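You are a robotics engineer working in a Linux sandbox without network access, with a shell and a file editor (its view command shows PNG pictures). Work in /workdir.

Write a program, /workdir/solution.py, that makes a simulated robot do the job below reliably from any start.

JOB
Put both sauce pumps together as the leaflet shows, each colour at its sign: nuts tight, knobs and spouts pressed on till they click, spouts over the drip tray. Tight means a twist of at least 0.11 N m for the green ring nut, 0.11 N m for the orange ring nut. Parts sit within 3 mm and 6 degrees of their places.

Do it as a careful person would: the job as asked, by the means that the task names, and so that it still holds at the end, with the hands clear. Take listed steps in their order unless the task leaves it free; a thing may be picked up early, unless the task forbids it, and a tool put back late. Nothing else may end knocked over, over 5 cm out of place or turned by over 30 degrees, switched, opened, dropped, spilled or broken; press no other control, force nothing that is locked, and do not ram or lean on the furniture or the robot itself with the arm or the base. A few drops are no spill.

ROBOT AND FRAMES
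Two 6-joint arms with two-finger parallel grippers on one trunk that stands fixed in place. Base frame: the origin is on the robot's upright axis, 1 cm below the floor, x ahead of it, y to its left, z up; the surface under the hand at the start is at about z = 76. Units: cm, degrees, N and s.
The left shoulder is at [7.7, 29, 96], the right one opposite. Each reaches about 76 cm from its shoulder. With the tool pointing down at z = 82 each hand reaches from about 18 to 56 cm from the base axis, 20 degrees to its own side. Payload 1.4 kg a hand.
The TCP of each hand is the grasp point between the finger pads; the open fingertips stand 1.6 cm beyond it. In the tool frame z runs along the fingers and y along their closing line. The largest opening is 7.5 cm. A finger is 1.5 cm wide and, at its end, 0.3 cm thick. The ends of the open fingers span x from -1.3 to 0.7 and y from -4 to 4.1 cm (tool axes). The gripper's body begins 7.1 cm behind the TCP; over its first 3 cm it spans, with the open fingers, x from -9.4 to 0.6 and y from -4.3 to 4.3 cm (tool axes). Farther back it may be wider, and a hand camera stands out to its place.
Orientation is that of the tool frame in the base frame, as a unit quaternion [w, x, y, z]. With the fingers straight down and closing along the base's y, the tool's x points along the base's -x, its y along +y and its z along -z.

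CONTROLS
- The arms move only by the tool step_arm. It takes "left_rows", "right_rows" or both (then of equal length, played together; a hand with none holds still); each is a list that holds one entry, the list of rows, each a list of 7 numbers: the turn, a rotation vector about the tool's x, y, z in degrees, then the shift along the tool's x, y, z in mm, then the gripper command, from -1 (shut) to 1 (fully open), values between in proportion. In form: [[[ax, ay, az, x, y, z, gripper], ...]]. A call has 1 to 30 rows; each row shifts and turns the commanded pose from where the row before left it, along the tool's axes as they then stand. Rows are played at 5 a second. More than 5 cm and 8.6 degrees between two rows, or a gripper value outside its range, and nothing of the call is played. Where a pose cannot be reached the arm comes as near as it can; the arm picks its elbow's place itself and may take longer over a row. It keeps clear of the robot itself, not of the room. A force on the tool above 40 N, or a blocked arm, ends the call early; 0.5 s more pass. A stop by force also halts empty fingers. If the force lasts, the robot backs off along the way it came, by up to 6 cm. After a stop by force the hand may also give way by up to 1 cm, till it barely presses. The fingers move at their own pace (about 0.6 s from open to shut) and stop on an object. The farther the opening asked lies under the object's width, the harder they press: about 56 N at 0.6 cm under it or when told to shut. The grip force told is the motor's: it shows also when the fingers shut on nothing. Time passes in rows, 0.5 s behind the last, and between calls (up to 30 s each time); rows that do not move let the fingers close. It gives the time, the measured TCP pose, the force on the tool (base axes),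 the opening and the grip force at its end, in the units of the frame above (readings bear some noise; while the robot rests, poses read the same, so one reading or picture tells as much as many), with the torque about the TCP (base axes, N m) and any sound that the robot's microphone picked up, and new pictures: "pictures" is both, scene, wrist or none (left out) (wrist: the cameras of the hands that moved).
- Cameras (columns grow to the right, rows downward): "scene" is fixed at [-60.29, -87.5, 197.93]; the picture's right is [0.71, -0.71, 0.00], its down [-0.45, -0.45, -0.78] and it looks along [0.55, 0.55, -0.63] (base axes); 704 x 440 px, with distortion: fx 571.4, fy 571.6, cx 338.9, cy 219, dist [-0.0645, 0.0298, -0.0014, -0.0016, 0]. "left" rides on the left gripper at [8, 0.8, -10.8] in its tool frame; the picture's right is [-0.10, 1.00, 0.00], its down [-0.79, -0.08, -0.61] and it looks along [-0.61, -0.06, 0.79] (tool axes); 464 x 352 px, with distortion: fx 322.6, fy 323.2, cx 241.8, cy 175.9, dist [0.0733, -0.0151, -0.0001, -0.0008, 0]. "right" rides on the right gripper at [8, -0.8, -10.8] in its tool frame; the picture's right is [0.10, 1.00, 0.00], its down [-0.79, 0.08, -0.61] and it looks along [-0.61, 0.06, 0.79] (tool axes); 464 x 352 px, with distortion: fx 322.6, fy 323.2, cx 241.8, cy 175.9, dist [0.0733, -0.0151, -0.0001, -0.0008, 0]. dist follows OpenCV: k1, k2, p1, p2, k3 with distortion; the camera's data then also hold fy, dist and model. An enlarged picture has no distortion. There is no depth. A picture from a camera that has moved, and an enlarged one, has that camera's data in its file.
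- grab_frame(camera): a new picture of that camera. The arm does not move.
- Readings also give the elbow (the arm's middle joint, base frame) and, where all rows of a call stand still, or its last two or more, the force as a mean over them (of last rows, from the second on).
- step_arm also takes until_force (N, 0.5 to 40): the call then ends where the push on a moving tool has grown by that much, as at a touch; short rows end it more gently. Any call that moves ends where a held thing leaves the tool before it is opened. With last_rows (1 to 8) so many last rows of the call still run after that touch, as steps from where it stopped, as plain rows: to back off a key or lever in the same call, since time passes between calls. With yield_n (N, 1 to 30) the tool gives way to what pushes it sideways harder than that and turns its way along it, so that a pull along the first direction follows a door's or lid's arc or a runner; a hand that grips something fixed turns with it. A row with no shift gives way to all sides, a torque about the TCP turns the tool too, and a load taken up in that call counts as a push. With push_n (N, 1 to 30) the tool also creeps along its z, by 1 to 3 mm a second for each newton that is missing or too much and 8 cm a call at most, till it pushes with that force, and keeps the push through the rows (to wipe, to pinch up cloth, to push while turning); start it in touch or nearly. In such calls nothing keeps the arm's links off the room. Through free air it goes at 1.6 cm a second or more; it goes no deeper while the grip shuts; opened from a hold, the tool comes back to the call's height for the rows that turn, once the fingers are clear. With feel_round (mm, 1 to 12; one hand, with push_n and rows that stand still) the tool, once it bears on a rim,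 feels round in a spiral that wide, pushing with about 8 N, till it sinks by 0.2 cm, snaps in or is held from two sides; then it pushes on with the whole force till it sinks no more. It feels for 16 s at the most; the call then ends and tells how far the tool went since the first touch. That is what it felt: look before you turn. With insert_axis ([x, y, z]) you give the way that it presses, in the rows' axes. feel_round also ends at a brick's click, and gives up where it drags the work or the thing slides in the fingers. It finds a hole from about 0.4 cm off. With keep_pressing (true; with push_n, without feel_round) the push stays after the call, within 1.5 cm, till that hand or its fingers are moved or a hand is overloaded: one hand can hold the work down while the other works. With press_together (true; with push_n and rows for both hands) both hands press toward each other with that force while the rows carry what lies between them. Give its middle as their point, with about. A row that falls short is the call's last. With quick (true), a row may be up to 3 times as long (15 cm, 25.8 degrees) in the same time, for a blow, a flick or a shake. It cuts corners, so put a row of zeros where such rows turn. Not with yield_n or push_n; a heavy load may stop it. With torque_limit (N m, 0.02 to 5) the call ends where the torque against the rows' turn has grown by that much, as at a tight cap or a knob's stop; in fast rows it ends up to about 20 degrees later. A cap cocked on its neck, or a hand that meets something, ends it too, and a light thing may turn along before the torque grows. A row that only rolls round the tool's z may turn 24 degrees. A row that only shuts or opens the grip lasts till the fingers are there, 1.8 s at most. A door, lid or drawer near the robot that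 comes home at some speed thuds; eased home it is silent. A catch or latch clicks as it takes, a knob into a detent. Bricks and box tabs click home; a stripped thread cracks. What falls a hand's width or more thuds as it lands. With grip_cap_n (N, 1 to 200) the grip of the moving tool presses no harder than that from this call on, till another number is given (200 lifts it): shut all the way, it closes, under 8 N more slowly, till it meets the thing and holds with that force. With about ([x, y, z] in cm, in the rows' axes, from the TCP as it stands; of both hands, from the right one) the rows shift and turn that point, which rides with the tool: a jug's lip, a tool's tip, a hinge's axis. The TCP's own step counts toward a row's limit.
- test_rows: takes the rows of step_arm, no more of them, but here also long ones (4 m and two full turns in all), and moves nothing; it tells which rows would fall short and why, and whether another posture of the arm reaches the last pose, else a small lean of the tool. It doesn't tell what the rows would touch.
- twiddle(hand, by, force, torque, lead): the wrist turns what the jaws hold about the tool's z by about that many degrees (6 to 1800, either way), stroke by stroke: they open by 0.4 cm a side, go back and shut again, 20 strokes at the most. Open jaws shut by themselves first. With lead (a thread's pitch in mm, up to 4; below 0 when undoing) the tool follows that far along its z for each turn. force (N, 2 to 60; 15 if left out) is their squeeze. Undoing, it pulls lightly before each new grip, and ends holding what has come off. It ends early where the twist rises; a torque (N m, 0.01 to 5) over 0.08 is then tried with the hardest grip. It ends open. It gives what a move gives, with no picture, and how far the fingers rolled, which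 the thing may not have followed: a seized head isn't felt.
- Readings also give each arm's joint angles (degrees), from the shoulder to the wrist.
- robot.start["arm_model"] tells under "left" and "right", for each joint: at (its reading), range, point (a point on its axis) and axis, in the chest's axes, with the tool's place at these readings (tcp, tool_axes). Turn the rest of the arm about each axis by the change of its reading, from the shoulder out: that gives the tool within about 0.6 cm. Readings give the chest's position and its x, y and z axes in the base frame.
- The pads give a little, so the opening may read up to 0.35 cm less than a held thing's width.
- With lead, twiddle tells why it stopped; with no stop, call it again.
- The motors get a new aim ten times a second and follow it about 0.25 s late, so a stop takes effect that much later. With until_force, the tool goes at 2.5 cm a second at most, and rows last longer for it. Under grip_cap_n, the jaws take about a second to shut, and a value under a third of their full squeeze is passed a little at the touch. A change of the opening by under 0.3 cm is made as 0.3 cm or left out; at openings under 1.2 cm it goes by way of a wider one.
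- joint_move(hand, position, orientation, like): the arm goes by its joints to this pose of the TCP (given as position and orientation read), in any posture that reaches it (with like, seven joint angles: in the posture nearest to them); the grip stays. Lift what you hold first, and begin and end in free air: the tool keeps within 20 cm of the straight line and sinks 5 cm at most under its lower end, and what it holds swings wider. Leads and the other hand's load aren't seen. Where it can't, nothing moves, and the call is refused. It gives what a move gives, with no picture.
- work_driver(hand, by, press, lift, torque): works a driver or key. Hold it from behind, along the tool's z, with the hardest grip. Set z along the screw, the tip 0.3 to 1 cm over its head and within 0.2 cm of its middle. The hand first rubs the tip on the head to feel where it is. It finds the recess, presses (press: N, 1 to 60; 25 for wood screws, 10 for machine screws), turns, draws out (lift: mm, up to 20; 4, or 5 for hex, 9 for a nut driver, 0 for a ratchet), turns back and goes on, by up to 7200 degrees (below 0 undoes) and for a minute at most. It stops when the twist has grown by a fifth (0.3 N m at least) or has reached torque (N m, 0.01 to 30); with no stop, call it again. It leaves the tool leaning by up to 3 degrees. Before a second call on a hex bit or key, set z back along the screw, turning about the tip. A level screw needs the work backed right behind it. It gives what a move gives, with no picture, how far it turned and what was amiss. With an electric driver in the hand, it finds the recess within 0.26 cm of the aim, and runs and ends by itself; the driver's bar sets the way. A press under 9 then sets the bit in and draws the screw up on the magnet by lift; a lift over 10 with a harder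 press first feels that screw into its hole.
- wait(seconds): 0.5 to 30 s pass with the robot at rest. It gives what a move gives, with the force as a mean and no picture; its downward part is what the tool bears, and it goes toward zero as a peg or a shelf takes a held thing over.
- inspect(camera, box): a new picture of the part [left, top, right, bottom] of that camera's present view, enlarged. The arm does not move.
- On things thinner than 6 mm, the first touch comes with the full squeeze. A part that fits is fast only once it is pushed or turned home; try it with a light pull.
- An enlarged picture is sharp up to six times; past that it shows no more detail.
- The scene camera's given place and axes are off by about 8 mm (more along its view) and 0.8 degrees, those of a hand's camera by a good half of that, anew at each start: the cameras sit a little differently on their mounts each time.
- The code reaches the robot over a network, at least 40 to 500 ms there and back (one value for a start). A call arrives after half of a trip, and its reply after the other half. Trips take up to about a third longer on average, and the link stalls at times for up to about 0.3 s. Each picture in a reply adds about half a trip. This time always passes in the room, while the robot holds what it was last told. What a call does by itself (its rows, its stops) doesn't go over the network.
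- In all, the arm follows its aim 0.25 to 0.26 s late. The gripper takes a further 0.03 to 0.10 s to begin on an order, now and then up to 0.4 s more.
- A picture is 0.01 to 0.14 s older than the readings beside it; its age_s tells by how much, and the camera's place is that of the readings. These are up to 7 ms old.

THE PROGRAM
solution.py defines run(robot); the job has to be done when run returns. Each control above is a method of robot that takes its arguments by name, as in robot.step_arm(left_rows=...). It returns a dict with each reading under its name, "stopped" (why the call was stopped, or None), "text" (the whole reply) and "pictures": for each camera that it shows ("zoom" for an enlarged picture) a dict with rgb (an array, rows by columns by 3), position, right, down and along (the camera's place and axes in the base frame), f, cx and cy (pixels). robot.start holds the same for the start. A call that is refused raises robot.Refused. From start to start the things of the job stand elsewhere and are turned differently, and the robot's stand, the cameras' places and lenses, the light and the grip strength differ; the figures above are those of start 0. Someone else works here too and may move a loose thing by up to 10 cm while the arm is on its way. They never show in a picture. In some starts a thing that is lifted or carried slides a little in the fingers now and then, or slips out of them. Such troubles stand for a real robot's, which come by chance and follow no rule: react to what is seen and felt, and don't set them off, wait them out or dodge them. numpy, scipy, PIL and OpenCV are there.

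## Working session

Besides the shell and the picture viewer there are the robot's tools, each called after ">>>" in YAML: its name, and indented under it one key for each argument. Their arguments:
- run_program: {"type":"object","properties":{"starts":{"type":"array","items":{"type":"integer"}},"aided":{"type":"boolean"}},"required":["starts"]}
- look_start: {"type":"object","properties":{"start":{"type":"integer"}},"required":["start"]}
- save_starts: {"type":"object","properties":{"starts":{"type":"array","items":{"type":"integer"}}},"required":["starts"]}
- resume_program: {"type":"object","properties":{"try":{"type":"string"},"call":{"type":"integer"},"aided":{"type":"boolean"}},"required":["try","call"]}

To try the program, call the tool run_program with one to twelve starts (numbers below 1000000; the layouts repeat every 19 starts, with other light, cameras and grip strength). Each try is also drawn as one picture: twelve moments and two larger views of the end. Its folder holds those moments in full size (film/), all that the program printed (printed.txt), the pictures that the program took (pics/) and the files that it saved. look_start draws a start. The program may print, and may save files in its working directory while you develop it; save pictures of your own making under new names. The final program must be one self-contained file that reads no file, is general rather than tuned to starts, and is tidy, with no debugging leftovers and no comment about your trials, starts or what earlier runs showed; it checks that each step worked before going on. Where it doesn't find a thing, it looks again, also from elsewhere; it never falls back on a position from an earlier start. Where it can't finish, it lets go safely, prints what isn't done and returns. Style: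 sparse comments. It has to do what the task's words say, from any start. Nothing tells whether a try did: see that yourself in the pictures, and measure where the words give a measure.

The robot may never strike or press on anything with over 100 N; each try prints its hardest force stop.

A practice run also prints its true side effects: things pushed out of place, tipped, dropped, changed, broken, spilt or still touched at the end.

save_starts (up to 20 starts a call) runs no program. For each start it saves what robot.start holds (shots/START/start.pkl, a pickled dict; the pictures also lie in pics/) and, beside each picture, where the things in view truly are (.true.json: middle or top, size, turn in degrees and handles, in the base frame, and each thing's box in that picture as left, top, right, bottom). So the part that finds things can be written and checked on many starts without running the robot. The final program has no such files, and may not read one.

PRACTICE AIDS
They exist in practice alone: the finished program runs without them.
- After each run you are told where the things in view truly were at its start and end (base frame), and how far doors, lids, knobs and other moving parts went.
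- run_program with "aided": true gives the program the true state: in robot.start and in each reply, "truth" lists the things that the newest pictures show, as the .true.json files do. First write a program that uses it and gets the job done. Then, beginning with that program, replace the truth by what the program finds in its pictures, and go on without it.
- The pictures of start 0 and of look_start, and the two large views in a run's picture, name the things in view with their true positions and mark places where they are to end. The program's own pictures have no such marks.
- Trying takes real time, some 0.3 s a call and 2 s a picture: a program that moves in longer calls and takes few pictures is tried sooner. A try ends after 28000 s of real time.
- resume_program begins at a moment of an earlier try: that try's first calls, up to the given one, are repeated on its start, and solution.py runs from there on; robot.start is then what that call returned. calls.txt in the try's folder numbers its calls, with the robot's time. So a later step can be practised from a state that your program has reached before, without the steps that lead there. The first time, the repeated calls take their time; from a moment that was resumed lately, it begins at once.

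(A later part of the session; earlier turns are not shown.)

```bash
cd /workdir && cat src/c_kin.py build.py ed.py dev/x_first.py dev/hooks.py dev/replay.py; cat tro.sh lg.sh see.py; ls; ls dev
```

```text
# ---------------------------------------------------------------- arm kinematics

UPPER_ARM, FOREARM, WRIST, SHOULDER_OUT = 26.4, (24.5, 6.0), 7.4, 2.0
FLANGE = pose((16.63, 0, -4.4), [[0, 0, 1], [0, 1, 0], [-1, 0, 0]])
JOINT_AXES = np.array([Z, Y, Y, Y, Z, X])
LINKS = np.array([[0, 0, 0], [SHOULDER_OUT, 0, 0], [0, 0, UPPER_ARM], [FOREARM[0], 0, FOREARM[1]], [WRIST, 0, 0], [0, 0, 0]])
JOINT_RANGE = np.radians([[-120, 120], [-80, 112], [-68, 80], [-88, 88], [-80, 80], [-118, 118]])
FINGERS_DOWN = turn(Y, 180)
HAND_BALLS = np.array([[x, side * y, z, radius] for side in (1, -1) for x, y, z, radius in (
    (7.8, 0.4, -12.4, 2.4), (0, 3.7, -0.5, 2.2), (-7.5, 4, -6.5, 3.4), (-0.9, 3.9, -5.3, 3.7))])


def tool_pose(p, yaw, lean):
    """The tool at p, its fingers leaning forward from straight down."""
    return pose(p) @ turn(Z, yaw) @ turn(Y, -lean) @ FINGERS_DOWN


class Kinematics:
    def __init__(self, start, hand):
        points = np.array(start["arm_model"][hand]["point"])
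        self.shoulder = np.r_[points[0, :2], points[1, 2]] + np.round(start["chest position"], 1)

    def frames(self, q):
        frames = [pose(self.shoulder)]
        for link, axis, angle in zip(LINKS, JOINT_AXES, q):
            frames.append(frames[-1] @ pose(link, exp_rot(axis * angle)))
        return frames[1:]

    def tool(self, q):
        return self.frames(q)[-1] @ FLANGE

    def jacobian(self, q, T):
        """How a frame T that rides on the hand moves, in its own axes, with each joint."""
        frames = np.array(self.frames(q))
        axes = np.einsum("nij,nj->ni", frames[:, :3, :3], JOINT_AXES)
        return np.c_[np.cross(axes, T[:3, 3] - frames[:, :3, 3]) @ T[:3, :3], axes @ T[:3, :3]].T

    def joints(self, T):
        """Joint angles for a tool pose; out of reach, the arm comes out stretched."""
        W = T @ inv(FLANGE)
        x, y, z = W[:3, 3] - self.shoulder
        heading = np.arctan2(y, x)
        M = exp_rot(-heading * Z) @ W[:3, :3]
        pitch = np.arctan2(-M[2, 0], M[0, 0])
        r, z = np.hypot(x, y) - SHOULDER_OUT - WRIST * np.cos(pitch), z + WRIST * np.sin(pitch)
        fore = np.hypot(*FOREARM)
        bend = np.arccos(np.clip((r * r + z * z - UPPER_ARM ** 2 - fore ** 2) / (2 * UPPER_ARM * fore), -1, 1))
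        shoulder = np.arctan2(r, z) - np.arctan2(fore * np.sin(bend), UPPER_ARM + fore * np.cos(bend))
        elbow = bend - np.arctan2(*FOREARM)
        return np.array([heading, shoulder, elbow, pitch - shoulder - elbow,
                         np.arcsin(np.clip(M[1, 0], -1, 1)), np.arctan2(-M[1, 2], M[1, 1])])

    def margin(self, q):
        """Degrees left to the nearest end of a joint's useful range, or to the robot's own stand."""
        x, y, z = (apply(self.tool(q), HAND_BALLS[:, :3]) - self.shoulder).T
        stand, post = np.c_[x - 8, z + 10.4], np.c_[np.hypot(x, y) - 3, z - 6.8]
        gap = (norm(np.maximum([stand, post], 0)) - HAND_BALLS[:, 3]).min()
        return min(6 * (gap - 1), np.degrees(np.minimum(q - JOINT_RANGE[:, 0], JOINT_RANGE[:, 1] - q).min()))
import glob,sys
s=''.join(open(f).read() for f in sorted(glob.glob('/workdir/src/*.py')))
if len(sys.argv)>1:
    s+=open('/workdir/dev/hooks.py').read()+open('/workdir/dev/draw.py').read()+'\n'+'\n'.join(sys.argv[2:])+'\n'+open(sys.argv[1]).read()
open('/workdir/solution.py','w').write(s); compile(s,'solution.py','exec'); print(s.count('\n'),'lines')
# usage inside python: from ed import sub; sub('f_arm', old, new)
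import glob
def path(n): 
    g=glob.glob(f'/workdir/src/{n}*.py') or glob.glob(f'/workdir/dev/{n}*.py'); assert len(g)==1,g; return g[0]
def sub(n,old,new,count=1):
    p=path(n); s=open(p).read(); assert s.count(old)>=1 and (count!=1 or s.count(old)==1),(n,s.count(old),old[:60]); open(p,'w').write(s.replace(old,new))
def redo(n,name,new,cls=None):
    """replace a def (method or function) by name"""
    import ast
    p=path(n); s=open(p).read(); t=ast.parse(s); L=s.split('\n')
    scope=[c for c in t.body if isinstance(c,ast.ClassDef) and c.name==cls][0] if cls else t
    f=[x for x in ast.walk(scope) if isinstance(x,(ast.FunctionDef,ast.ClassDef)) and x.name==name]; assert len(f)==1,(name,len(f)); f=f[0]
    a=min([f.lineno]+[d.lineno for d in f.decorator_list])-1
    L[a:f.end_lineno+(0 if new.strip() else 1)]=new.strip('\n').split('\n') if new.strip() else []; open(p,'w').write('\n'.join(L))
def run(robot):
    try:
        sc=dev_job(robot)
        if 'FROM' not in globals(): sc.survey()
        exec(globals().get('PRE',''))
        for part in sc.parts[A:B]:
            checkpoint(sc,part.name); sc.install(part)
        checkpoint(sc,'end')
    except Exception: traceback.print_exc(file=sys.stdout)
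    try: sc.withdraw()
    except Exception: traceback.print_exc(file=sys.stdout)
    print('real',time.time()-DEV.t0); print(' '*3000)


# ================================================================ DEV HOOKS
import pickle,time,os,sys,traceback
from PIL import Image
np.set_printoptions(precision=2,suppress=True,linewidth=200)
class DEV: calls=0; scene=None; n=0; truth=None; t0=time.time(); last=None
class Spy:
    def __init__(s,r): s._r=r; s.start=r.start; s.Refused=r.Refused
    def __getattr__(s,name):
        f=getattr(s._r,name)
        def g(**k):
            r=f(**k); DEV.calls+=1
            if r.get('truth'): DEV.truth=r['truth']
            if 'time_s' in r: DEV.last=r
            if name=='step_arm' and max(r['left_wrist_torque'][2],r['right_wrist_torque'][2])>0.17: print('   Mz',r['left_wrist_torque'][2],r['right_wrist_torque'][2])
            ex=[l for l in r['text'].split('\n') if l and not l.startswith(('left_','right_','chest','time_s','left joints','right joints','truth'))] if name!='inspect' else []
            ex=[l for l in ex if not ('rows' in l and 'played' in l and len(l)<40)]
            if ex or r.get('stopped'): print(f'   [{DEV.calls}] {name}:',r.get('stopped'),ex)
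            return r
        return g
def dev_state(sc):
    w=sc.world; ix={f:i for i,f in enumerate(w.frames)}
    simple=lambda o:{k:(v.copy() if isinstance(v,np.ndarray) else v) for k,v in o.__dict__.items() if isinstance(v,(np.ndarray,float,int,bool,np.floating,np.bool_))}
    return dict(P=w.P.astype(np.float64),frames=[(ix.get(f.parent),simple(f)) for f in w.frames],arms=[simple(a) for a in sc.arms],calls=DEV.calls,hands=[sc.arms.index(p.arm) for p in sc.parts])
def dev_restore(sc,st):
    w=sc.world; w.P=st['P'].copy()
    for f,(p,d) in zip(w.frames,st['frames']): f.parent=None if p is None else w.frames[p]; f.__dict__.update({k:v for k,v in d.items() if k!='height'})
    for a,d in zip(sc.arms,st['arms']): a.__dict__.update(d)
    for i,p in enumerate(sc.parts):
        if 'hands' in st: p.arm=sc.arms[st['hands'][i]]
        else: p.done=p.rests_on(sc.station)
    DEV.calls=st['calls']
_pi=Picture.__init__
def _pinit(s,data,*a):
    _pi(s,data,*a); s.data={k:v for k,v in data.items() if k!='rgb'}; s.rgb=np.asarray(data['rgb']); s.call=DEV.calls; s.saved=False; s.truth=DEV.truth
Picture.__init__=_pinit
_fit=World.fit
def _wfit(s,pictures,skip=(),change=None,width=1.0):
    for picture in pictures:
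      if DEV.scene and not picture.saved:
        picture.saved=True; os.makedirs('looks',exist_ok=True); st=dev_state(DEV.scene)
        pickle.dump(dict(state=st,data=picture.data,cam=s.frames.index(picture.camera),skip=[s.frames.index(f) for f in [*skip,*picture.skip]],rgb=cv2.imencode('.png',picture.rgb)[1],truth=picture.truth),open(f'looks/{picture.call:04d}.pkl','wb'))
    DEV.pics=pictures
    DEV.fit=_fit(s,pictures,skip,change,width); return DEV.fit
World.fit=_wfit
def short(f): return ''.join(x[:1] if i==0 and ' ' in f.name else x[:4] for i,x in enumerate(f.name.split()))
_acc=World.accept
def _wacc(s,fit):
    _acc(s,fit)
    for p in DEV.pics if DEV.scene else ():
        print(f'   look {p.call} {p.camera.name[0]} x{p.f/332:.1f}',' '.join(f'{short(o.thing)}:{o.support*100:.0f}' for o in fit.outlines if o.picture is p))
        Image.fromarray(overlay(s,p,p.rgb,1,f'{p.call} {p.camera.name[0]}')).save(f'looks/{p.call:04d}.jpg',quality=88)
World.accept=_wacc
def pp(T): return f'{T[:3,3]} yaw {yaw_of(T):.1f} tilt {tilt_of(T):.1f}'
def dev_wrap(cls,name,fmt=None):
    f=getattr(cls,name)
    def g(s,*a,**k):
        r=f(s,*a,**k); print(f'  {name}[{DEV.calls}]',fmt(s,r,*a,**k) if fmt else ''); return r
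    setattr(cls,name,g)
dev_wrap(Arm,'gauge_friction',lambda s,r:f'{np.degrees(s.friction)}')
dev_wrap(Arm,'settle',lambda s,r,T,tol,point=(0,0,1):f'err {apply(s.tool.pose(),point)-apply(T,point)} F {s.force}')
dev_wrap(Arm,'travel',lambda s,r,T:f'{s.hand} to {T[:3,3]} err {s.tool.pose()[:3,3]-T[:3,3]} q {np.degrees(s.tool.q).round()}')

def checkpoint(sc,tag):
    os.makedirs('cp',exist_ok=True); pickle.dump(dict(state=dev_state(sc),last={k:v for k,v in DEV.last.items() if k!='pictures'}),open(f'cp/{DEV.calls:04d}.pkl','wb')); print(f'== {tag} @call {DEV.calls} t={DEV.last["time_s"]:.0f} real={time.time()-DEV.t0:.0f}')
def dev_job(robot):
    spy=Spy(robot)
    if 'FROM' in globals():
        d='/workdir/runs/'+FROM[0].replace('s','_start',1); spy.start=pickle.load(open(d+'/start.pkl','rb'))
    pickle.dump(spy.start,open('start.pkl','wb'))
    sc=DEV.scene=Job(spy)
    if 'FROM' in globals():
        f=f'{d}/cp/{FROM[1]:04d}.pkl'; c=pickle.load(open(f if os.path.exists(f) else f.replace('/cp/','/looks/'),'rb')); dev_restore(sc,c['state']); DEV.last=c.get('last',{'time_s':0})
    return sc
dev_wrap(Arm,'grip',lambda s,r,*a,**k:f'{s.hand} {a} width {s.width} F {s.force} grip {s.reply[s.hand+"_finger_force"]}')
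dev_wrap(Arm,'move',lambda s,r,T,*a,**k:f'{s.hand} err {s.tool.pose()[:3,3]-T[:3,3]} F {s.force} M {s.torque}')
_sees=Scene.sees
def sees(s,arm,part,*a):
    r=_sees(s,arm,part,*a); print(f'  sees[{DEV.calls}] {part.name} {bool(r)} {DEV.fit.proof(part):.2f} {pp(part.pose())}'); return r
Scene.sees=sees
dev_wrap(Scene,'spot',lambda s,r,arm,t,*a:f'{t.name} {r} {pp(t.pose())}')
dev_wrap(Scene,'likeliest',lambda s,r,p,*a:f'{p.name} score {r.score(p):.2f} proof {r.proof(p):.2f} station {r.score(s.station):.2f}')
_fp=lambda s,r,*a:r and f'{s.part.name} {r.arm.hand} cost {r.cost:.0f} lean {180-tilt_of(r.grasp):.0f} pad {(r.grasp@PAD)[:3,3]} goal {pp(r.goal)}'
dev_wrap(Planner,'to_seat',_fp); dev_wrap(Planner,'to_stopover',_fp)
dev_wrap(Job,'sight',lambda s,r,part:f'{part.name} {r.score(part):.2f} off {pp(inv(part.seat()@turn(Z,part.spin))@part.pose())} pad {(inv(part.T)@PAD)[:3,3]} lean {180-tilt_of(part.T):.1f}')
dev_wrap(Arm,'bear',lambda s,r,T,p,*a:f'{a} d {apply(s.tool.pose()@inv(T),p)-p} F {s.force} M {s.torque}')
dev_wrap(Job,'work_in',lambda s,r,part,g:f'{r} rise {part.rise():.2f} goal {g:.2f} miss {part.miss():.2f}')
dev_wrap(Job,'stroke',lambda s,r,*a:f'{r[[0,-1]]}')
dev_wrap(Job,'twist',lambda s,r,n,a:f'{r[0]} {r[1]} rise {n.rise():.2f} '+tr(n.pump.name+' ring'))
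dev_wrap(Job,'check_seat',lambda s,r,p:f'{p.name} {pp(inv(p.seat())@p.pose())}')
dev_wrap(Job,'press',lambda s,r,p:f'{r}')
def tr(*names): return ' | '.join(f"{t['name'].split()[-1]} {t['centre']} y{t['yaw']:.0f} t{t['tilt']}" for t in DEV.truth or [] if any(n in t['name'] for n in names))
exec(open('/workdir/dev/lib.py').read()); exec(open('/workdir/dev/fake.py').read())
_h=open('/workdir/dev/hooks.py').read()
class DEV: calls=0
exec(_h[_h.index('def dev_state'):_h.index('_pi=Picture')]); exec(_h[_h.index('def short'):_h.index('_acc=')]); exec(_h[_h.index('def pp('):_h.index('def dev_wrap')])
_sc={}
def load(run,i):
    run='/workdir/runs/'+run.replace('s','_start')
    if run not in _sc:
        r=Fake(0); r.start=pickle.load(open(run+'/start.pkl','rb')); _sc.clear(); _sc[run]=(globals().get('Job') or Scene)(r)
    sc=_sc[run]; d=pickle.load(open(f'{run}/looks/{int(i):04d}.pkl','rb')); dev_restore(sc,d['state'])
    rgb=cv2.imdecode(d['rgb'],1); pic=Picture({**d['data'],'rgb':rgb},sc.world.frames[d['cam']]); pic.rgb=rgb; pic.skip=[sc.world.frames[k] for k in d['skip']]; pic.truth=d['truth']
    return sc,pic
def looks(run): return sorted(int(f[-8:-4]) for f in glob.glob('/workdir/runs/'+run.replace('s','_start')+'/looks/*.pkl'))
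def loadcp(run,i):
    sc,_=load(run,looks(run)[0]); dev_restore(sc,pickle.load(open('/workdir/runs/'+run.replace('s','_start')+f'/cp/{i:04d}.pkl','rb'))['state']); return sc
def why(sc,arm,T,opening=None,ignore=()):
    return {th.name:round(float(r),2) for th in sc.world.things() if not th.rests_on(arm.tool) and th not in ignore for r in [arm.room(T,apply(th.pose(),th.shape.cloud),opening)] if r<0.7}
#!/bin/bash
# troubles of a batch
for d in runs/$1_start*; do echo "--- $d $(grep '^==' $d/printed.txt | tail -1)"; awk '/\[[0-9]+\]/{match($0,/\[[0-9]+\]/); c=substr($0,RSTART,RLENGTH)} /^Trouble|Error|step_arm: [^N]|Stopping|Not fitted/ || (/heard/ && !/snap/){print c, $0}' $d/printed.txt | sed -E 's/ +/ /g' | cut -c1-${2:-230}; done
#!/bin/bash
# lg.sh RUN FROMPATTERN [grep -v pattern] [width]
f=runs/${1/s/_start}/printed.txt
sed -n "/$2/,\$p" $f | grep -v '^ *$' | grep -v '^ *[~^]*$' | grep -Ev "${3:-XXXX}" | sed -E "s/ +/ /g; s/(l|r)fing:[0-9]+ //g" | cut -c1-${4:-170}
# python3 see.py COLS SCALE run:ids ...   (id with r suffix = raw picture)
import sys,pickle,cv2,numpy as np,glob
from PIL import Image
ims=[]
for a in sys.argv[3:]:
    run,ids=a.split(':'); run=run.replace('s','_start')
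    for i in ids.split(','):
        f=f'/workdir/runs/{run}/looks/{int(i.rstrip("r")):04d}'
        im=cv2.imdecode(pickle.load(open(f+'.pkl','rb'))['rgb'],1) if i.endswith('r') or not glob.glob(f+'.jpg') else np.array(Image.open(f+'.jpg'))
        im=cv2.resize(im,None,fx=float(sys.argv[2]),fy=float(sys.argv[2]),interpolation=cv2.INTER_AREA if float(sys.argv[2])<1 else cv2.INTER_CUBIC)
        cv2.putText(im,f'{run[4:]} {i}',(3,12),0,0.4,(255,255,0),1,cv2.LINE_AA); ims.append(im)
cols=int(sys.argv[1]); H,W=ims[0].shape[:2]; m=np.zeros((H*((len(ims)+cols-1)//cols),W*cols,3),np.uint8)
for k,i in enumerate(ims): m[k//cols*H:k//cols*H+H,k%cols*W:k%cols*W+W]=i
Image.fromarray(m).save('/tmp/m.png')
build.py
dev
e.py
ed.py
lg.sh
mont.py
pics
runs
see.py
shots
solution.py
src
src_026
start0
tro.sh
a_geometry_old.py
armfit.py
ba.py
ba1.pkl
ba2.pkl
base0.py
draw.py
dry.py
dry_why.py
fake.py
hooks.py
kin0.py
lib.py
proofs.py
replay.py
shapes_fit.py
sights.py
t1.py
t2.py
x_body.py
x_desc.py
x_first.py
x_nut.py
x_peek.py
x_survey.py
```

```bash
cd /workdir && cat dev/lib.py dev/fake.py dev/dry.py dev/proofs.py dev/draw.py; ls runs | tail -30; nproc; free -g
```

```text
import pickle,sys,json,glob,time,os
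from PIL import Image
for _f in sorted(glob.glob('/workdir/src/*.py')): exec(compile(open(_f).read(),_f,'exec'))
np.set_printoptions(precision=2,suppress=True,linewidth=200)
exec(open('/workdir/dev/draw.py').read())
def quatT(p,q): return pose(p,Rotation.from_quat([*q[1:],q[0]]).as_matrix())
def montage(ims,cols,out='/tmp/m.png'):
    H=max(i.shape[0] for i in ims);W=max(i.shape[1] for i in ims); m=np.zeros((H*((len(ims)+cols-1)//cols),W*cols,3),np.uint8)
    for k,i in enumerate(ims): m[k//cols*H:k//cols*H+i.shape[0],k%cols*W:k%cols*W+i.shape[1]]=i
    Image.fromarray(m).save(out)
# crude offline robot: perfect tracking, start pictures only -> syntax and planning checks
class Fake:
    class Refused(Exception): pass
    def __init__(s,n):
        s.start=pickle.load(open(f'/workdir/shots/{n}/start.pkl','rb')); s.r={k:v for k,v in s.start.items() if k!='pictures'}; s.r['stopped']=None; s.r['text']=''
    def step_arm(s,**k):
        for h in SIDE:
            if h+'_rows' in k:
                T=quatT(s.r[h+'_position'],s.r[h+'_orientation'])
                assert 0<len(k[h+'_rows'][0])<=30
                for row in k[h+'_rows'][0]:
                    assert norm(np.array(row[:3]))<8.6 and norm(np.array(row[3:6]))<50
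                    T=nudged(T,np.r_[np.array(row[3:6])/10,np.radians(row[:3])])
                s.r[h+'_position']=T[:3,3]; s.r[h+'_orientation']=np.roll(Rotation.from_matrix(T[:3,:3]).as_quat(),1); s.r[h+'_gripper_width']=3.75*(row[6]+1)
        return dict(s.r)
    def inspect(s,camera,box): return dict(pictures={'zoom':s.start['pictures'][camera]},text='')
# dry run: perfect vision and tracking, checks planning on made-up layouts
exec(open('/workdir/dev/replay.py').read())
class FF:
    outlines=[]
    def score(s,t): return 1
    def proof(s,t): return 0 if t.rests_on(CUR.station) and t.kind.fixing=='sinks' else 1
World.fit=Scene.fit=lambda *a,**k:FF(); World.accept=lambda *a:None; Arm.picture=lambda *a,**k:None
Part.gripped=lambda s:True; Job.press=lambda s,p:setattr(p,'fast',True) or True
LOG=[]
def screw(s,nut):
    s.park(nut.arm.partner); a=s.stroke(nut); nut.T=nut.home
    if np.ptp(a)<70: LOG.append(f'{nut.name[0]}stroke{np.ptp(a)}')
Job.screw=screw
_take=Job.take
def take(s,part,plan):
    if plan.cost>85 or plan.arm is not part.pump.arm: LOG.append(f'{short(part)}:{plan.arm.hand[0]}{180-tilt_of(plan.grasp):.0f}/{plan.cost:.0f}')
    _take(s,part,plan)
Job.take=take
_so=Planner.to_stopover
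def so(s):
    t=time.time(); r=_so(s); LOG.append(f'RELAY {short(s.part)} {time.time()-t:.0f}s'); return r
Planner.to_stopover=so
def dry(x,y,yaw,moves={}):
    global CUR
    sc=CUR=Job(Fake(0)); LOG.clear()
    sc.station.parent.T=shift(x,y,-0.2)@turn(Z,yaw); sc.station.lost=False
    for p in sc.pumps: p.tray.lost=False
    for p in sc.parts: p.lost=False
    for a in sc.arms: a.friction=a.friction*0; a.move(tool_pose((27,a.side*27,104),0,12))
    for i,T in moves.items(): sc.parts[i].T=sc.parts[i].T@T
    for p in sc.parts:
        try: sc.attempt(p,0)
        except Trouble as e:
            LOG.append(f'FAIL {p.name}: {e}'); p.put(p.base(),p.home,play())
            for a in sc.arms: a.opening=5; a.move(tool_pose((27,a.side*32,104),0,12))
        p.done=True
    sc.withdraw(); print((x,y,yaw),*LOG,flush=True)
if __name__=='__main__':
    for a in sys.argv[1:]: t=time.time(); dry(*eval(a))
exec(open('/workdir/dev/replay.py').read())
import re
res=collections.defaultdict(list)
for d in sorted(sum((glob.glob(f'runs/{a}_start*') for a in sys.argv[1:]),[])):
    run=d[5:].replace('_start','s')
    for m in re.finditer(r'sees\[(\d+)\] (\w+ \w+) (\w+)',open(d+'/printed.txt').read()):
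        if 'ball' in m[2]: continue
        try: sc,pic=load(run,m[1])
        except Exception as e: continue
        part=[p for p in sc.parts if p.name==m[2]][0]; fit=sc.fit(pic)
        res[part.kind.name,m[3]].append(int(100*fit.proof(part)))
for k in sorted(res): print(k,*sorted(res[k]))
def overlay(world,picture,rgb,S=1,text='',change=None):
    im=cv2.resize(np.asarray(rgb),None,fx=S,fy=S,interpolation=cv2.INTER_CUBIC)
    for o,m in world.outlines(picture,world.locate(change),world.things()):
        off,q=picture.crossings(o.pixel,o.normal,o.floor,m,o.shade)
        t=(q*np.exp(-(off/o.floor[:,None])**2/3)).sum(1)
        for p,k in zip((o.pixel+.5)*S-.5,t): cv2.circle(im,(int(p[0]*16),int(p[1]*16)),10,(0,255,255) if k>0.1 else (255,0,255),-1,cv2.LINE_AA,4)
    cv2.putText(im,text,(3,im.shape[0]-6),0,0.45,(255,255,0),1,cv2.LINE_AA)
    return im
008_start1
009_start1
010_start1
011_start1
012_start1
013_start1
014_start1
015_start1
016_start1
017_start0
017_start1
018_start0
019_start0
019_start5
020_start0
021_start0
022_start0
023_start0
024_start0
025_start0
026_start2
026_start3
026_start4
026_start5
026_start6
026_start7
027_start22
027_start23
027_start24
027_start26
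2
               total        used        free      shared  buff/cache   available
Mem:               3           0           3           0           0           3
Swap:              0           0           0
```

```bash
cd /workdir && grep -E 'twist\[|Mz|sees.*(ball|spring)|^==' runs/027_start26/printed.txt | sed -E 's/ +/ /g' | cut -c1-120 | awk '/Mz/{printf "%s ", $2"/"$3; next}{print}' | cut -c1-260
```

```text
 sees[50] green ball True 0.84 [38.83 -7.01 73.32] yaw 0.0 tilt 0.0
 sees[54] orange ball False 0.21 [46.63 -4.98 74.82] yaw 0.0 tilt 0.0
 sees[55] orange ball False 0.33 [42.81 -6.24 74.77] yaw -0.0 tilt 0.0
 sees[56] orange ball True 0.67 [ 39.36 -19.38 73.82] yaw -0.0 tilt 0.0
== green jar @call 56 t=132 real=122
== orange jar @call 94 t=218 real=210
== green lid @call 138 t=326 real=329
== orange lid @call 178 t=425 real=433
== green barrel @call 214 t=512 real=521
== orange barrel @call 252 t=609 real=641
== green ball @call 296 t=715 real=768
 sees[300] green ball True 0.58 [38.36 -6.59 73.75] yaw -0.0 tilt 0.0
 sees[302] green ball True 0.67 [38.37 -6.57 73.75] yaw -0.0 tilt 0.0
 sees[324] green ball False 0.00 [57.72 -0.23 85.48] yaw -5.9 tilt 0.0
== orange ball @call 324 t=791 real=853
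 sees[328] orange ball True 0.73 [ 39.28 -18.95 74.36] yaw -0.0 tilt 0.0
 sees[330] orange ball True 0.71 [ 39.28 -18.95 74.38] yaw -0.0 tilt 0.0
 sees[337] orange ball True 0.69 [ 39.31 -18.98 74.39] yaw -0.0 tilt 0.0
 sees[339] orange ball True 0.67 [ 39.29 -19. 74.41] yaw -0.0 tilt 0.0
 sees[357] orange ball False 0.00 [56.72 -9.88 85.64] yaw -5.4 tilt 0.1
== green spring @call 357 t=871 real=938
 sees[360] green spring True 0.51 [45.08 18.11 74.39] yaw -8.3 tilt 0.2
 sees[363] green spring True 0.69 [44.99 18.15 74.4 ] yaw -8.3 tilt 0.2
 sees[393] green spring False 0.01 [57.56 -0.19 84.29] yaw -5.6 tilt 0.2
== orange spring @call 393 t=976 real=1088
 sees[396] orange spring True 0.91 [ 38.32 -24.45 74.38] yaw -9.0 tilt 0.8
 sees[398] orange spring True 0.84 [ 38.28 -24.48 74.39] yaw -9.1 tilt 0.9
 sees[418] orange spring False 0.02 [56.59 -9.9 84.34] yaw -5.5 tilt 0.1
== green piston @call 418 t=1045 real=1177
== orange piston @call 461 t=1154 real=1329
== green nut @call 499 t=1250 real=1453
 twist[534] -40 False rise 0.87 nut [56.5, 1.3, 87.1] y132 t0
 twist[541] -40 False rise 0.79 nut [56.8, 1.3, 86.9] y45 t1
 twist[548] -40 False rise 0.72 nut [56.9, 1.3, 86.8] y-42 t1
 twist[555] -40 False rise 0.63 nut [56.9, 1.2, 86.7] y-129 t1
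 twist[564] -40 False rise 0.55 nut [56.8, 1.3, 86.7] y144 t2
 twist[572] -40 False rise 0.48 nut [56.9, 1.1, 86.6] y58 t2
 twist[579] -40 False rise 0.41 nut [56.6, 1.4, 86.5] y-27 t1
 twist[587] -40 False rise 0.34 nut [56.6, 1.0, 87.1] y-115 t2
 twist[594] -40 False rise 0.27 nut [56.6, 1.3, 86.4] y159 t1
 twist[603] -40 False rise 0.20 nut [56.6, 1.2, 86.3] y73 t0
 twist[617] -40 False rise 0.12 nut [56.8, 1.3, 86.2] y-14 t1
 twist[630] -40 False rise 0.05 nut [56.8, 1.3, 86.2] y-100 t1
0.21/0.04 0.21/0.04 0.53/0.02  twist[640] -16 True rise 0.01 nut [56.6, 1.1, 86.1] y-142 t0
0.39/-0.01  twist[650] 16 True rise 0.00 nut [56.6, 1.0, 86.1] y-142 t0
== orange nut @call 654 t=1573 real=2092
 twist[686] -56 False rise 0.84 
 twist[695] -56 False rise 0.74 
 twist[703] -56 False rise 0.64 
 twist[710] -56 False rise 0.55 
 twist[719] -56 False rise 0.46 
 twist[728] -56 False rise 0.37 
 twist[735] -56 False rise 0.27 
 twist[742] -56 False rise 0.18 
 twist[755] -56 False rise 0.09 
-0.03/0.2 -0.02/0.18 -0.03/0.3 -0.02/0.32 -0.02/0.35  twist[767] -40 True rise 0.02 
0.01/0.39  twist[776] 40 True rise 0.01 
== green collar @call 780 t=1855 real=2665
== orange collar @call 814 t=1954 real=2803
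== green knob @call 847 t=2045 real=2971
== orange knob @call 889 t=2146 real=3173
== green spout @call 926 t=2232 real=3363
```

```bash
cd /workdir && ls runs/027_start26; for f in runs/026_start*/printed.txt; do echo $f; grep -E 'twist\[|Mz' $f | sed -E 's/ +/ /g' | cut -c1-80 | awk '/Mz/{printf "%s ", $2"/"$3; next}/True/{print}' | cut -c1-400; done
```

```text
calls.txt
cp
film
film.png
looks
pics
printed.txt
solution.py
start.pkl
runs/026_start2/printed.txt
runs/026_start3/printed.txt
runs/026_start4/printed.txt
runs/026_start5/printed.txt
runs/026_start6/printed.txt
runs/026_start7/printed.txt
```

```bash
cd /workdir && grep -nE '^==' runs/026_start6/printed.txt | head -30; sed -n '/== green nut/,/== green collar/p' runs/026_start6/printed.txt | grep -vE 'look|travel' | sed -E 's/ +/ /g' | cut -c1-150 | tail -70
```

```text
65:== green jar @call 59 t=132 real=127
112:== orange jar @call 99 t=226 real=229
149:== green lid @call 126 t=289 real=294
196:== orange lid @call 163 t=374 real=376
238:== green barrel @call 193 t=442 real=439
282:== orange barrel @call 226 t=520 real=542
324:== green ball @call 257 t=594 real=634
373:== orange ball @call 295 t=679 real=712
405:== green spring @call 315 t=726 real=755
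459:== orange spring @call 356 t=823 real=887
495:== green piston @call 382 t=883 real=958
541:== orange piston @call 418 t=965 real=1065
581:== green nut @call 445 t=1025 real=1141
726:== orange nut @call 632 t=1363 real=1956
820:== green collar @call 764 t=1631 real=2674
861:== orange collar @call 792 t=1695 real=2754
897:== green knob @call 818 t=1757 real=2837
947:== orange knob @call 856 t=1834 real=2986
996:== green spout @call 895 t=1917 real=3138
1050:== orange spout @call 935 t=1999 real=3304
1100:== end @call 973 t=2081 real=3443
 settle[636] err [-0.08 -0.01 -0.07] F [ 0.3 -0.2 1.7]
 sees[637] orange nut True [ 31.05 -36.7 75.94] yaw -6.5 tilt 0.1
 move[638] right err [0.13 0.05 0.02] F [ 0.2 -0.1 1.3] M [-0.02 0.04 0. ]
 grip[639] right (0, 30.0) width 3.84 F [-0.6 0.7 0.7] grip 28.8
 check_grip[639] rise -10.41
 move[640] right err [-0.06 0.08 -0.15] F [ 0.2 0.2 -1.1] M [ 0. -0.05 0.02]
 move[642] right err [-0.13 -0.03 -1.08] F [4.3 1.4 0.6] M [-0.01 0.07 -0.03]
 check_grip[642] rise 6.76
 sight[646] orange nut 0.68 off [-0.25 -0.16 6.68] yaw -0.4 tilt 2.0 pad [-0.04 0.01 0.78]
 settle[650] err [ 0.02 -0.11 -0.22] F [2.2 1. 0.8]
 check_grip[650] rise 6.61
 sight[652] orange nut 0.68 off [ 0.06 -0.05 6.6 ] yaw -0.1 tilt 0.1 pad [-0.04 0.01 0.77]
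 move[653] right err [-0.05 0.04 0.09] F [2.5 0.3 0.3] M [ 0. 0.01 -0.04]
 work_in[653] True rise 4.22 goal 4.53 miss 0.06
 move[654] right err [0.05 0.17 0.86] F [0.9 0.9 0.6] M [-0.02 0.03 -0.01]
 bear[655] (1.8, 0, 0) d [-0.23 0.08 0.55] F [-1.6 -0.7 -0.3] M [ 0. 0.03 -0.04]
 bear[656] (1.8, 0.2, 0.0) d [-0.09 -0.07 0.04] F [-2.5 -0.2 -2.6] M [ 0.02 -0.06 -0.01]
 work_in[656] True rise 0.95 goal 1.10 miss 0.11
 stroke[657] [ 78 -78]
 grip[658] right (5.25,) width 5.22 F [-1.2 -0.5 -0.4] grip 0.1
 move[661] right err [-0.27 0.08 0.28] F [2.5 1.8 0.7] M [-0.03 0.03 0. ]
 grip[662] right (0, 24) width 3.93 F [0.9 0.8 0.5] grip 23.8
 check_grip[662] rise 0.89
 move[667] right err [ 0.19 -0.25 -0.01] F [-4.1 -2.6 -0.5] M [ 0.01 -0.01 -0.02]
 grip[668] right (5.25,) width 5.22 F [-1. -0.7 0.8] grip 0.0
 move[671] right err [0.57 0.19 0. ] F [2. 0.7 0. ] M [0.01 0. 0.03]
 grip[672] right (0, 24) width 3.93 F [-0.5 0.1 0.6] grip 24.2
 check_grip[672] rise 0.79
 move[677] right err [-0.18 -0.25 0.2 ] F [-4.3 -2. -0.5] M [ 0.01 -0.02 0.07]
 grip[678] right (5.25,) width 5.22 F [ 0.1 -0.9 -0.4] grip 0.1
 move[681] right err [-0.22 -0.4 0.09] F [ 1.7 1. -0.1] M [ 0.03 0.01 -0.01]
 grip[682] right (0, 24) width 3.87 F [-0.9 -0.2 1.1] grip 24.0
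 check_grip[682] rise 0.62
 move[687] right err [0.06 0.18 0.18] F [-2.7 -1.4 -0.3] M [ 0.02 -0.01 0.09]
 grip[688] right (5.25,) width 5.28 F [-2.1 -1.6 -1.1] grip 0.0
 move[691] right err [ 0.03 0.05 -0.04] F [ 0. -1. -0.1] M [0.04 0.01 0. ]
 grip[692] right (0, 24) width 3.87 F [-3. -1.4 -1. ] grip 24.0
 check_grip[692] rise 0.51
 move[697] right err [-0.01 -0.22 0.15] F [-2.7 -0.6 0.4] M [ 0.03 -0.03 0.01]
 grip[698] right (5.25,) width 5.28 F [-1. -0.6 1. ] grip 0.1
 move[701] right err [-0.04 0.02 -0.69] F [5.5 1.3 1.3] M [-0.07 0.04 0. ]
 grip[702] right (0, 24) width 3.84 F [0.8 0.1 0.2] grip 24.4
 check_grip[702] rise 0.40
 twist -0.02 0.18
 move[707] right err [ 0. -0.01 0.17] F [-3.3 -1.2 -0.7] M [0.03 0. 0.14]
 grip[708] right (5.25,) width 5.25 F [ 0.5 0.2 -0.2] grip 0.1
 move[711] right err [ 0.25 -0.27 0. ] F [ 2. -0.4 0.1] M [0.01 0.04 0.05]
 grip[712] right (0, 24) width 3.84 F [ 0. -1.1 1.2] grip 24.2
 check_grip[712] rise 0.27
 move[717] right err [-0.13 0.26 0.08] F [-2.2 -1.2 0.4] M [0. 0. 0.03]
 grip[718] right (5.25,) width 5.25 F [0.8 0.2 0.5] grip 0.0
 move[721] right err [-0.12 0.09 -0. ] F [-4.2 -0.9 -0.5] M [ 0.02 -0.04 -0.02]
 grip[722] right (0, 24) width 3.84 F [1.2 0. 0.3] grip 24.8
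 check_grip[722] rise 0.17
 move[749] right err [ 0.14 -0.2 0.02] F [ 2.2 -0.2 -0.4] M [0.02 0. 0.11]
 grip[750] right (5.25,) width 5.25 F [-0.2 0.7 0.5] grip 0.1
 move[753] right err [-0.2 -0.03 -0.57] F [-3.6 -1.3 -0.6] M [ 0.05 -0.03 -0.01]
 grip[754] right (0, 24) width 3.84 F [-0.6 0.8 -0.4] grip 24.6
 check_grip[754] rise 0.03
 twist 0.0 0.2
 twist 0.02 0.26
 twist -0.03 0.3
 twist -0.01 0.65
 twist -0.04 0.29
 move[760] right err [ 0.03 -0.13 0.12] F [-1.1 -0.9 0.5] M [-0.04 -0.03 0.29]
 check_grip[760] rise 0.03
 grip[761] right (5.15,) width 5.13 F [-1.7 -0.5 -0.1] grip 0.0
 move[762] right err [-0. 0.02 0.57] F [-3.1 -1.6 -2.3] M [ 0.01 -0.03 0.03]
 check_seat[764] orange nut [ 0.03 -0.01 0.05] yaw 0.0 tilt 0.2
== green collar @call 764 t=1631 real=2674
```

```bash
cd /workdir && for b in 017 019 026 027; do ./tro.sh $b 150; done 2>/dev/null | cut -c1-170 | head -90
```

```text
--- runs/017_start0 == green ball @call 217 t=508 real=498
--- runs/017_start1 == green piston @call 312 t=628 real=662
[220] [220] step_arm: None ['heard: thud']
--- runs/019_start0 == end @call 398 t=939 real=972
[334] [334] step_arm: None ['heard: thud']
--- runs/019_start5 == orange barrel @call 226 t=545 real=531
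--- runs/026_start2 == orange ball @call 259 t=544 real=592
[258] [258] step_arm: None ['heard: thud']
[267] Trouble: the orange ball is not in the right hand.
--- runs/026_start3 
--- runs/026_start4 == orange lid @call 166 t=350 real=355
[166] Trouble: no way to take the orange lid.
--- runs/026_start5 == green jar @call 46 t=106 real=101
[55] Trouble: the left hand met something at the green jar.
--- runs/026_start6 == end @call 973 t=2081 real=3443
[261] Trouble: the green ball is not where it was.
[318] Trouble: the green spring is not where it was.
--- runs/026_start7 
--- runs/027_start22 == green barrel @call 187 t=352 real=375
[196] Trouble: the green barrel is not in the left hand.
[207] Trouble: no place for the left hand to look from.
[218] Trouble: no place for the left hand to look from.
[220] Trouble: no place for the left hand to look from.
[221] Trouble: no place for the left hand to look from.
[222] Trouble: no place for the left hand to look from.
[223] Trouble: no place for the left hand to look from.
--- runs/027_start23 == orange spring @call 342 t=758 real=826
[294] Trouble: the orange ball was not where it had been.
[350] Trouble: the orange spring was not where it had been.
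[358] Trouble: the orange spring was not where it had been.
[366] Trouble: the orange spring was not where it had been.
[374] Trouble: the orange spring was not where it had been.
[382] Trouble: the orange spring was not where it had been.
[390] Trouble: the orange spring was not where it had been.
[398] Trouble: the orange spring was not where it had been.
--- runs/027_start24 == green piston @call 475 t=934 real=1096
[258] Trouble: the left hand missed the green ball.
[271] Trouble: the green ball is not in the left hand.
[321] Trouble: the green ball was not where it had been.
[330] Trouble: the left hand missed the green ball.
[340] Trouble: the left hand missed the green ball.
[350] Trouble: the green ball was not where it had been.
[421] Trouble: the green piston was not where it had been.
[475] Trouble: no way to take the green piston.
[476] Trouble: no way to take the green piston.
[477] Trouble: no way to take the green piston.
[478] Trouble: no way to take the green piston.
[479] Trouble: no way to take the green piston.
[480] Trouble: no way to take the green piston.
[481] Trouble: no way to take the green piston.
--- runs/027_start26 == green spout @call 926 t=2232 real=3363
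[65] Trouble: the green jar was not where it had been.
[261] [261] step_arm: stopped in row 1 (right hand): the held thing left the tool; the commanded pose is now the measured one ['stopped in row 1 (righ
[261] Trouble: stopped in row 1 (right hand): the held thing left the tool; the commanded pose is now the measured one.
[332] Trouble: the right hand missed the orange ball.
[426] Trouble: the green spout was not where it had been.
[966] Trouble: the green spout is not properly in its place.
[969] Trouble: the green spout is not properly in its place.
[972] Trouble: the green spout is not properly in its place.
[975] Trouble: the green spout is not properly in its place.
[978] Trouble: the green spout is not properly in its place.
[981] Trouble: the green spout is not properly in its place.
[984] Trouble: the green spout is not properly in its place.
```

```bash
cd /workdir && sed -n '520,560p' runs/027_start26/calls.txt | cut -c1-150; cat dev/sights.py
```

```text
520 1303.9 s step_arm
521 1305.8 s step_arm
522 1309.3 s step_arm
523 1311.1 s step_arm
524 1316.1 s step_arm
525 1319.9 s step_arm
526 1321.9 s step_arm
527 1324.5 s step_arm
528 1325.0 s inspect
529 1326.8 s step_arm
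530 1328.0 s step_arm
531 1329.1 s step_arm
532 1332.5 s step_arm
533 1335.9 s step_arm
534 1337.2 s step_arm
535 1339.0 s step_arm
536 1342.8 s step_arm
537 1343.2 s inspect
538 1345.0 s step_arm
539 1348.4 s step_arm
540 1351.6 s step_arm
541 1352.8 s step_arm
542 1354.8 s step_arm
543 1358.3 s step_arm
544 1358.8 s inspect
545 1360.5 s step_arm
546 1363.9 s step_arm
547 1367.4 s step_arm
548 1368.8 s step_arm
549 1370.5 s step_arm
550 1374.1 s step_arm
551 1374.7 s inspect
552 1376.5 s step_arm
553 1379.8 s step_arm
554 1383.2 s step_arm
555 1384.4 s step_arm
556 1386.2 s step_arm
557 1390.0 s step_arm
558 1390.5 s inspect
559 1392.0 s step_arm
560 1393.1 s step_arm
exec(open('/workdir/dev/replay.py').read())
NAMES=dict(jar='sauce jar',lid='jar lid',barrel='pump barrel',ball='valve ball',spring='pump spring',piston='piston',nut='ring nut',collar='portion collar',knob='pump knob',spout='spout')
MID=dict(jar=4.25,lid=1.4,barrel=4.85,ball=0.8,spring=2.0,piston=4.25,nut=0.85,collar=0.8,knob=1.2,spout=3.1)
def mid(p): return apply(p.pose(),(-2.55*(p.kind.name=='spout'),0,MID[p.kind.name]))
def true_of(truth,p):
    c=[np.array(t['centre']) for t in truth or [] if t['name'].endswith(NAMES[p.kind.name])]
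    c=[x for x in c if norm(x-mid(p))<4]
    return min(c,key=lambda x:norm(x-mid(p))) if c else None
def held(sc): return [p for p in sc.parts if isinstance(p.parent,Tool)]
def pairs(run):
    L=looks(run)
    for i in L:
        if i+1 in L:
            sc,pic=load(run,i); h=held(sc)
            if h and pic.camera.parent is h[0].parent and pic.f>340 and h[0].kind.name!='jar': yield i
def err(sc,p,truth):
    b=p.pump.parts[p.kind.mouth[0]]; tp,tb=true_of(truth,p),true_of(truth,b)
    return None if tp is None or tb is None else (mid(p)-mid(b))-(tp-tb)
if __name__=='__main__':
  for run in sys.argv[1:]:
    for i in pairs(run):
        sc,pic=load(run,i+1); p=held(sc)[0]; f=sc.world.fit([load(run,i)[1],pic]); sc.world.accept(f)
        b=p.pump.parts[p.kind.mouth[0]]
        print(run,i,short(p),err(sc,p,pic.truth),'%.0f %.0f'%(100*f.proof(p),100*f.proof(b)))
```

```bash
cd /workdir && ./lg.sh 027s26 '== orange barrel' 'look' 170 | head -24; echo; ./lg.sh 027s22 '== green barrel' 'look' 170 | head -18; echo; ./lg.sh 026s2 '== orange ball' 'look' 170 | head -14; echo;  ./lg.sh 027s26 '== orange ball' 'look' 170 | head -14
```

```text
== orange barrel @call 252 t=609 real=641
 to_seat[252] orange barrel right cost 20 lean 30 pad [0. 0. 9.4] goal [56.71 -9.73 75.81] yaw 83.9 tilt 0.1
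 travel[253] left to [ 28. 34. 102.] err [0.02 0.3 0. ] q [ 13. -12. 13. 80. -3. 11.]
 travel[254] right to [ 44.14 -19.3 87.91] err [-0.1 -0.02 -0.42] q [16. 15. 22. 23. 5. -9.]
 sees[255] orange barrel True 0.70 [ 44.59 -19.06 74.11] yaw 101.4 tilt 0.2
 settle[256] err [0.1 0.09 0.18] F [ 0.4 -0.3 1.3]
 sees[257] orange barrel True 0.70 [ 44.57 -19.08 74.11] yaw 101.1 tilt 0.2
 move[258] right err [ 0.02 -0.05 0.07] F [0.1 0.4 0.3] M [-0.03 0.03 0.05]
 grip[259] right (0, 30.0) width 2.85 F [-0.4 -0.6 0.7] grip 28.4
 move[260] right err [-0.02 -0.1 -0.4 ] F [ 0. -1.1 -0.2] M [ 0.01 -0.02 0. ]
 [261] step_arm: stopped in row 1 (right hand): the held thing left the tool; the commanded pose is now the measured one ['stopped in row 1 (right hand): the held thing l
Trouble: stopped in row 1 (right hand): the held thing left the tool; the commanded pose is now the measured one.
 grip[262] right (4.2,) width 4.24 F [ 0.4 0. -0.3] grip 0.0
 move[263] right err [ 0.02 -0.08 -0.09] F [2.2 0.8 0.4] M [-0.03 0.03 -0.04]
 travel[264] right to [ 36.82 -20.35 95.84] err [-0.06 -0.07 0.05] q [20. 16. -1. 70. -1. 0.]
 sees[266] orange barrel True 0.80 [ 44.35 -19.25 74.11] yaw 10.5 tilt 0.1
 to_seat[266] orange barrel right cost 20 lean 30 pad [0. 0. 9.4] goal [56.71 -9.75 75.87] yaw -6.2 tilt 0.1
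 travel[267] right to [ 43.89 -19.48 87.96] err [-0.08 -0.08 -0.08] q [16. 14. 24. 23. 4. -9.]
 sees[268] orange barrel True 0.72 [ 44.28 -19.28 74.15] yaw 10.6 tilt 0.2
 settle[269] err [-0.03 0.14 -0.02] F [0.6 0.2 1.7]
 sees[270] orange barrel True 0.70 [ 44.27 -19.3 74.16] yaw 10.5 tilt 0.2
 move[271] right err [ 0.05 0.06 -0.06] F [ 0.3 -0.2 0.2] M [-0.03 0.02 0.02]
 grip[272] right (0, 30.0) width 2.85 F [ 0.9 -0.5 1. ] grip 28.7
 move[273] right err [-0.14 0.18 -0.38] F [ 0. -0.2 -1.6] M [ 0.02 -0.03 0.01]

== green barrel @call 187 t=352 real=375
 to_seat[187] green barrel left cost 4 lean 15 pad [0. 0. 9.4] goal [43.81 23.52 77.31] yaw 92.8 tilt 0.2
 travel[188] right to [ 28. -34. 102.] err [-0.35 0.19 0.05] q [-12. -13. 16. 78. 4. -13.]
 travel[189] left to [22.06 18.46 89. ] err [ 0.28 -0.15 -0.07] q [-37. -17. 50. 43. 4. -16.]
 sees[190] green barrel True 0.80 [22.3 18.37 75.06] yaw 87.2 tilt 0.1
 settle[192] err [-0.18 0.05 -0. ] F [ 0. -1. 0.8]
 sees[193] green barrel True 0.76 [22.32 18.38 75.07] yaw 87.2 tilt 0.1
 move[194] left err [ 0.02 0. -0.06] F [-0.8 -0.4 0.8] M [0.02 0.02 0.06]
 grip[195] left (0, 30.0) width 2.85 F [-0.7 0.1 1.8] grip 30.1
 move[196] left err [-0.01 0.05 0.12] F [ 0.5 -0.2 -0.7] M [-0.02 -0.02 0.01]
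Trouble: the green barrel is not in the left hand.
 grip[197] left (4.2,) width 4.26 F [-0.2 -0.3 -1.3] grip 0.1
 move[198] left err [0.01 0. 0.21] F [ 0.8 0.7 -1.2] M [-0.01 -0.05 -0.03]
 travel[199] left to [20.29 20.25 97.65] err [ 0.03 -0.01 -0. ] q [-42. -8. 24. 79. -0. 20.]
 travel[201] left to [21.99 16.47 98.06] err [-0. -0.15 0.17] q [-29. 4. 14. 85. -10. -30.]
 travel[203] left to [20.33 14.66 96.53] err [ 0.03 0.04 -0.12] q [-53. -10. 27. 69. -5. 38.]
 travel[205] left to [28.72 22.38 97.99] err [-0.08 0.14 -0.03] q [-22. -3. 17. 72. -4. 26.]
 travel[207] left to [20.03 32.09 98.12] err [-0.09 -0.04 -0. ] q [-10. -21. 32. 82. 2. 48.]

== orange ball @call 259 t=544 real=592
 plan[259] orange ball right cost 13 lean 25 yaw 30 spin 345
 travel[260] left to [ 31.54 33.83 103. ] err [ 0.22 0.02 -0.06] q [11. -3. 6. 78. -3. 6.]
 move[262] right err [-0.07 -0.12 0.14] F [ 0.6 -0.2 1. ] M [-0.03 0.05 -0.01]
 travel[262] right to [ 38.58 -16.26 80.98] err [-0.07 -0.12 0.14] q [24. 18. 36. 9. 4. -9.]
 sees[263] orange ball True [ 38.99 -16.01 75.23] yaw -0.0 tilt 0.0
 settle[264] err [-0.08 0.12 -0.13] F [-0.8 -0.1 0.7]
 sees[265] orange ball True [ 39. -15.99 75.24] yaw -0.0 tilt 0.0
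 move[266] right err [-0.11 0.03 -0.06] F [0.8 0.3 1.4] M [-0.01 0.02 0.01]
 grip[267] right (0, 15) width 1.98 F [-0.2 -0.1 -1.7] grip 15.5
Trouble: the orange ball is not in the right hand.
Traceback (most recent call last):
 File "solution.py", line 1674, in run
 checkpoint(sc,part.name); sc.install(part)

== orange ball @call 324 t=791 real=853
 to_seat[324] orange ball right cost 11 lean 25 pad [0. 0. 1.2] goal [56.67 -9.68 86.06] yaw 9.7 tilt 0.3
 travel[325] left to [ 28. 34. 102.] err [ 0.14 -0.01 -0.19] q [ 12. -11. 14. 80. -3. 11.]
 move[327] right err [-0.11 0.09 0.03] F [ 2.1 -0.3 -0.1] M [0. 0.04 0.07]
 travel[327] right to [ 38.82 -19.05 80.05] err [-0.11 0.09 0.03] q [21. 18. 38. 9. -3. 5.]
 sees[328] orange ball True 0.73 [ 39.28 -18.95 74.36] yaw -0.0 tilt 0.0
 settle[329] err [-0.02 0.02 0.07] F [0.2 0.5 0.6]
 sees[330] orange ball True 0.71 [ 39.28 -18.95 74.38] yaw -0.0 tilt 0.0
 move[331] right err [ 0.01 0. -0.01] F [-1.4 -0.3 0.9] M [-0.02 0.04 -0.01]
 grip[332] right (0, 15) width 1.98 F [-1. -0.9 1.2] grip 15.0
Trouble: the right hand missed the orange ball.
 grip[333] right (3.1799999999999997,) width 3.18 F [-0.5 -0.2 0.5] grip 0.0
 move[334] right err [ 0.07 0.17 -0.13] F [-0.9 -1. -0.4] M [ 0.01 -0.07 0.01]
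 to_seat[334] orange ball right cost 11 lean 25 pad [0. 0. 1.32] goal [56.69 -9.65 86.18] yaw 9.9 tilt 0.3
```

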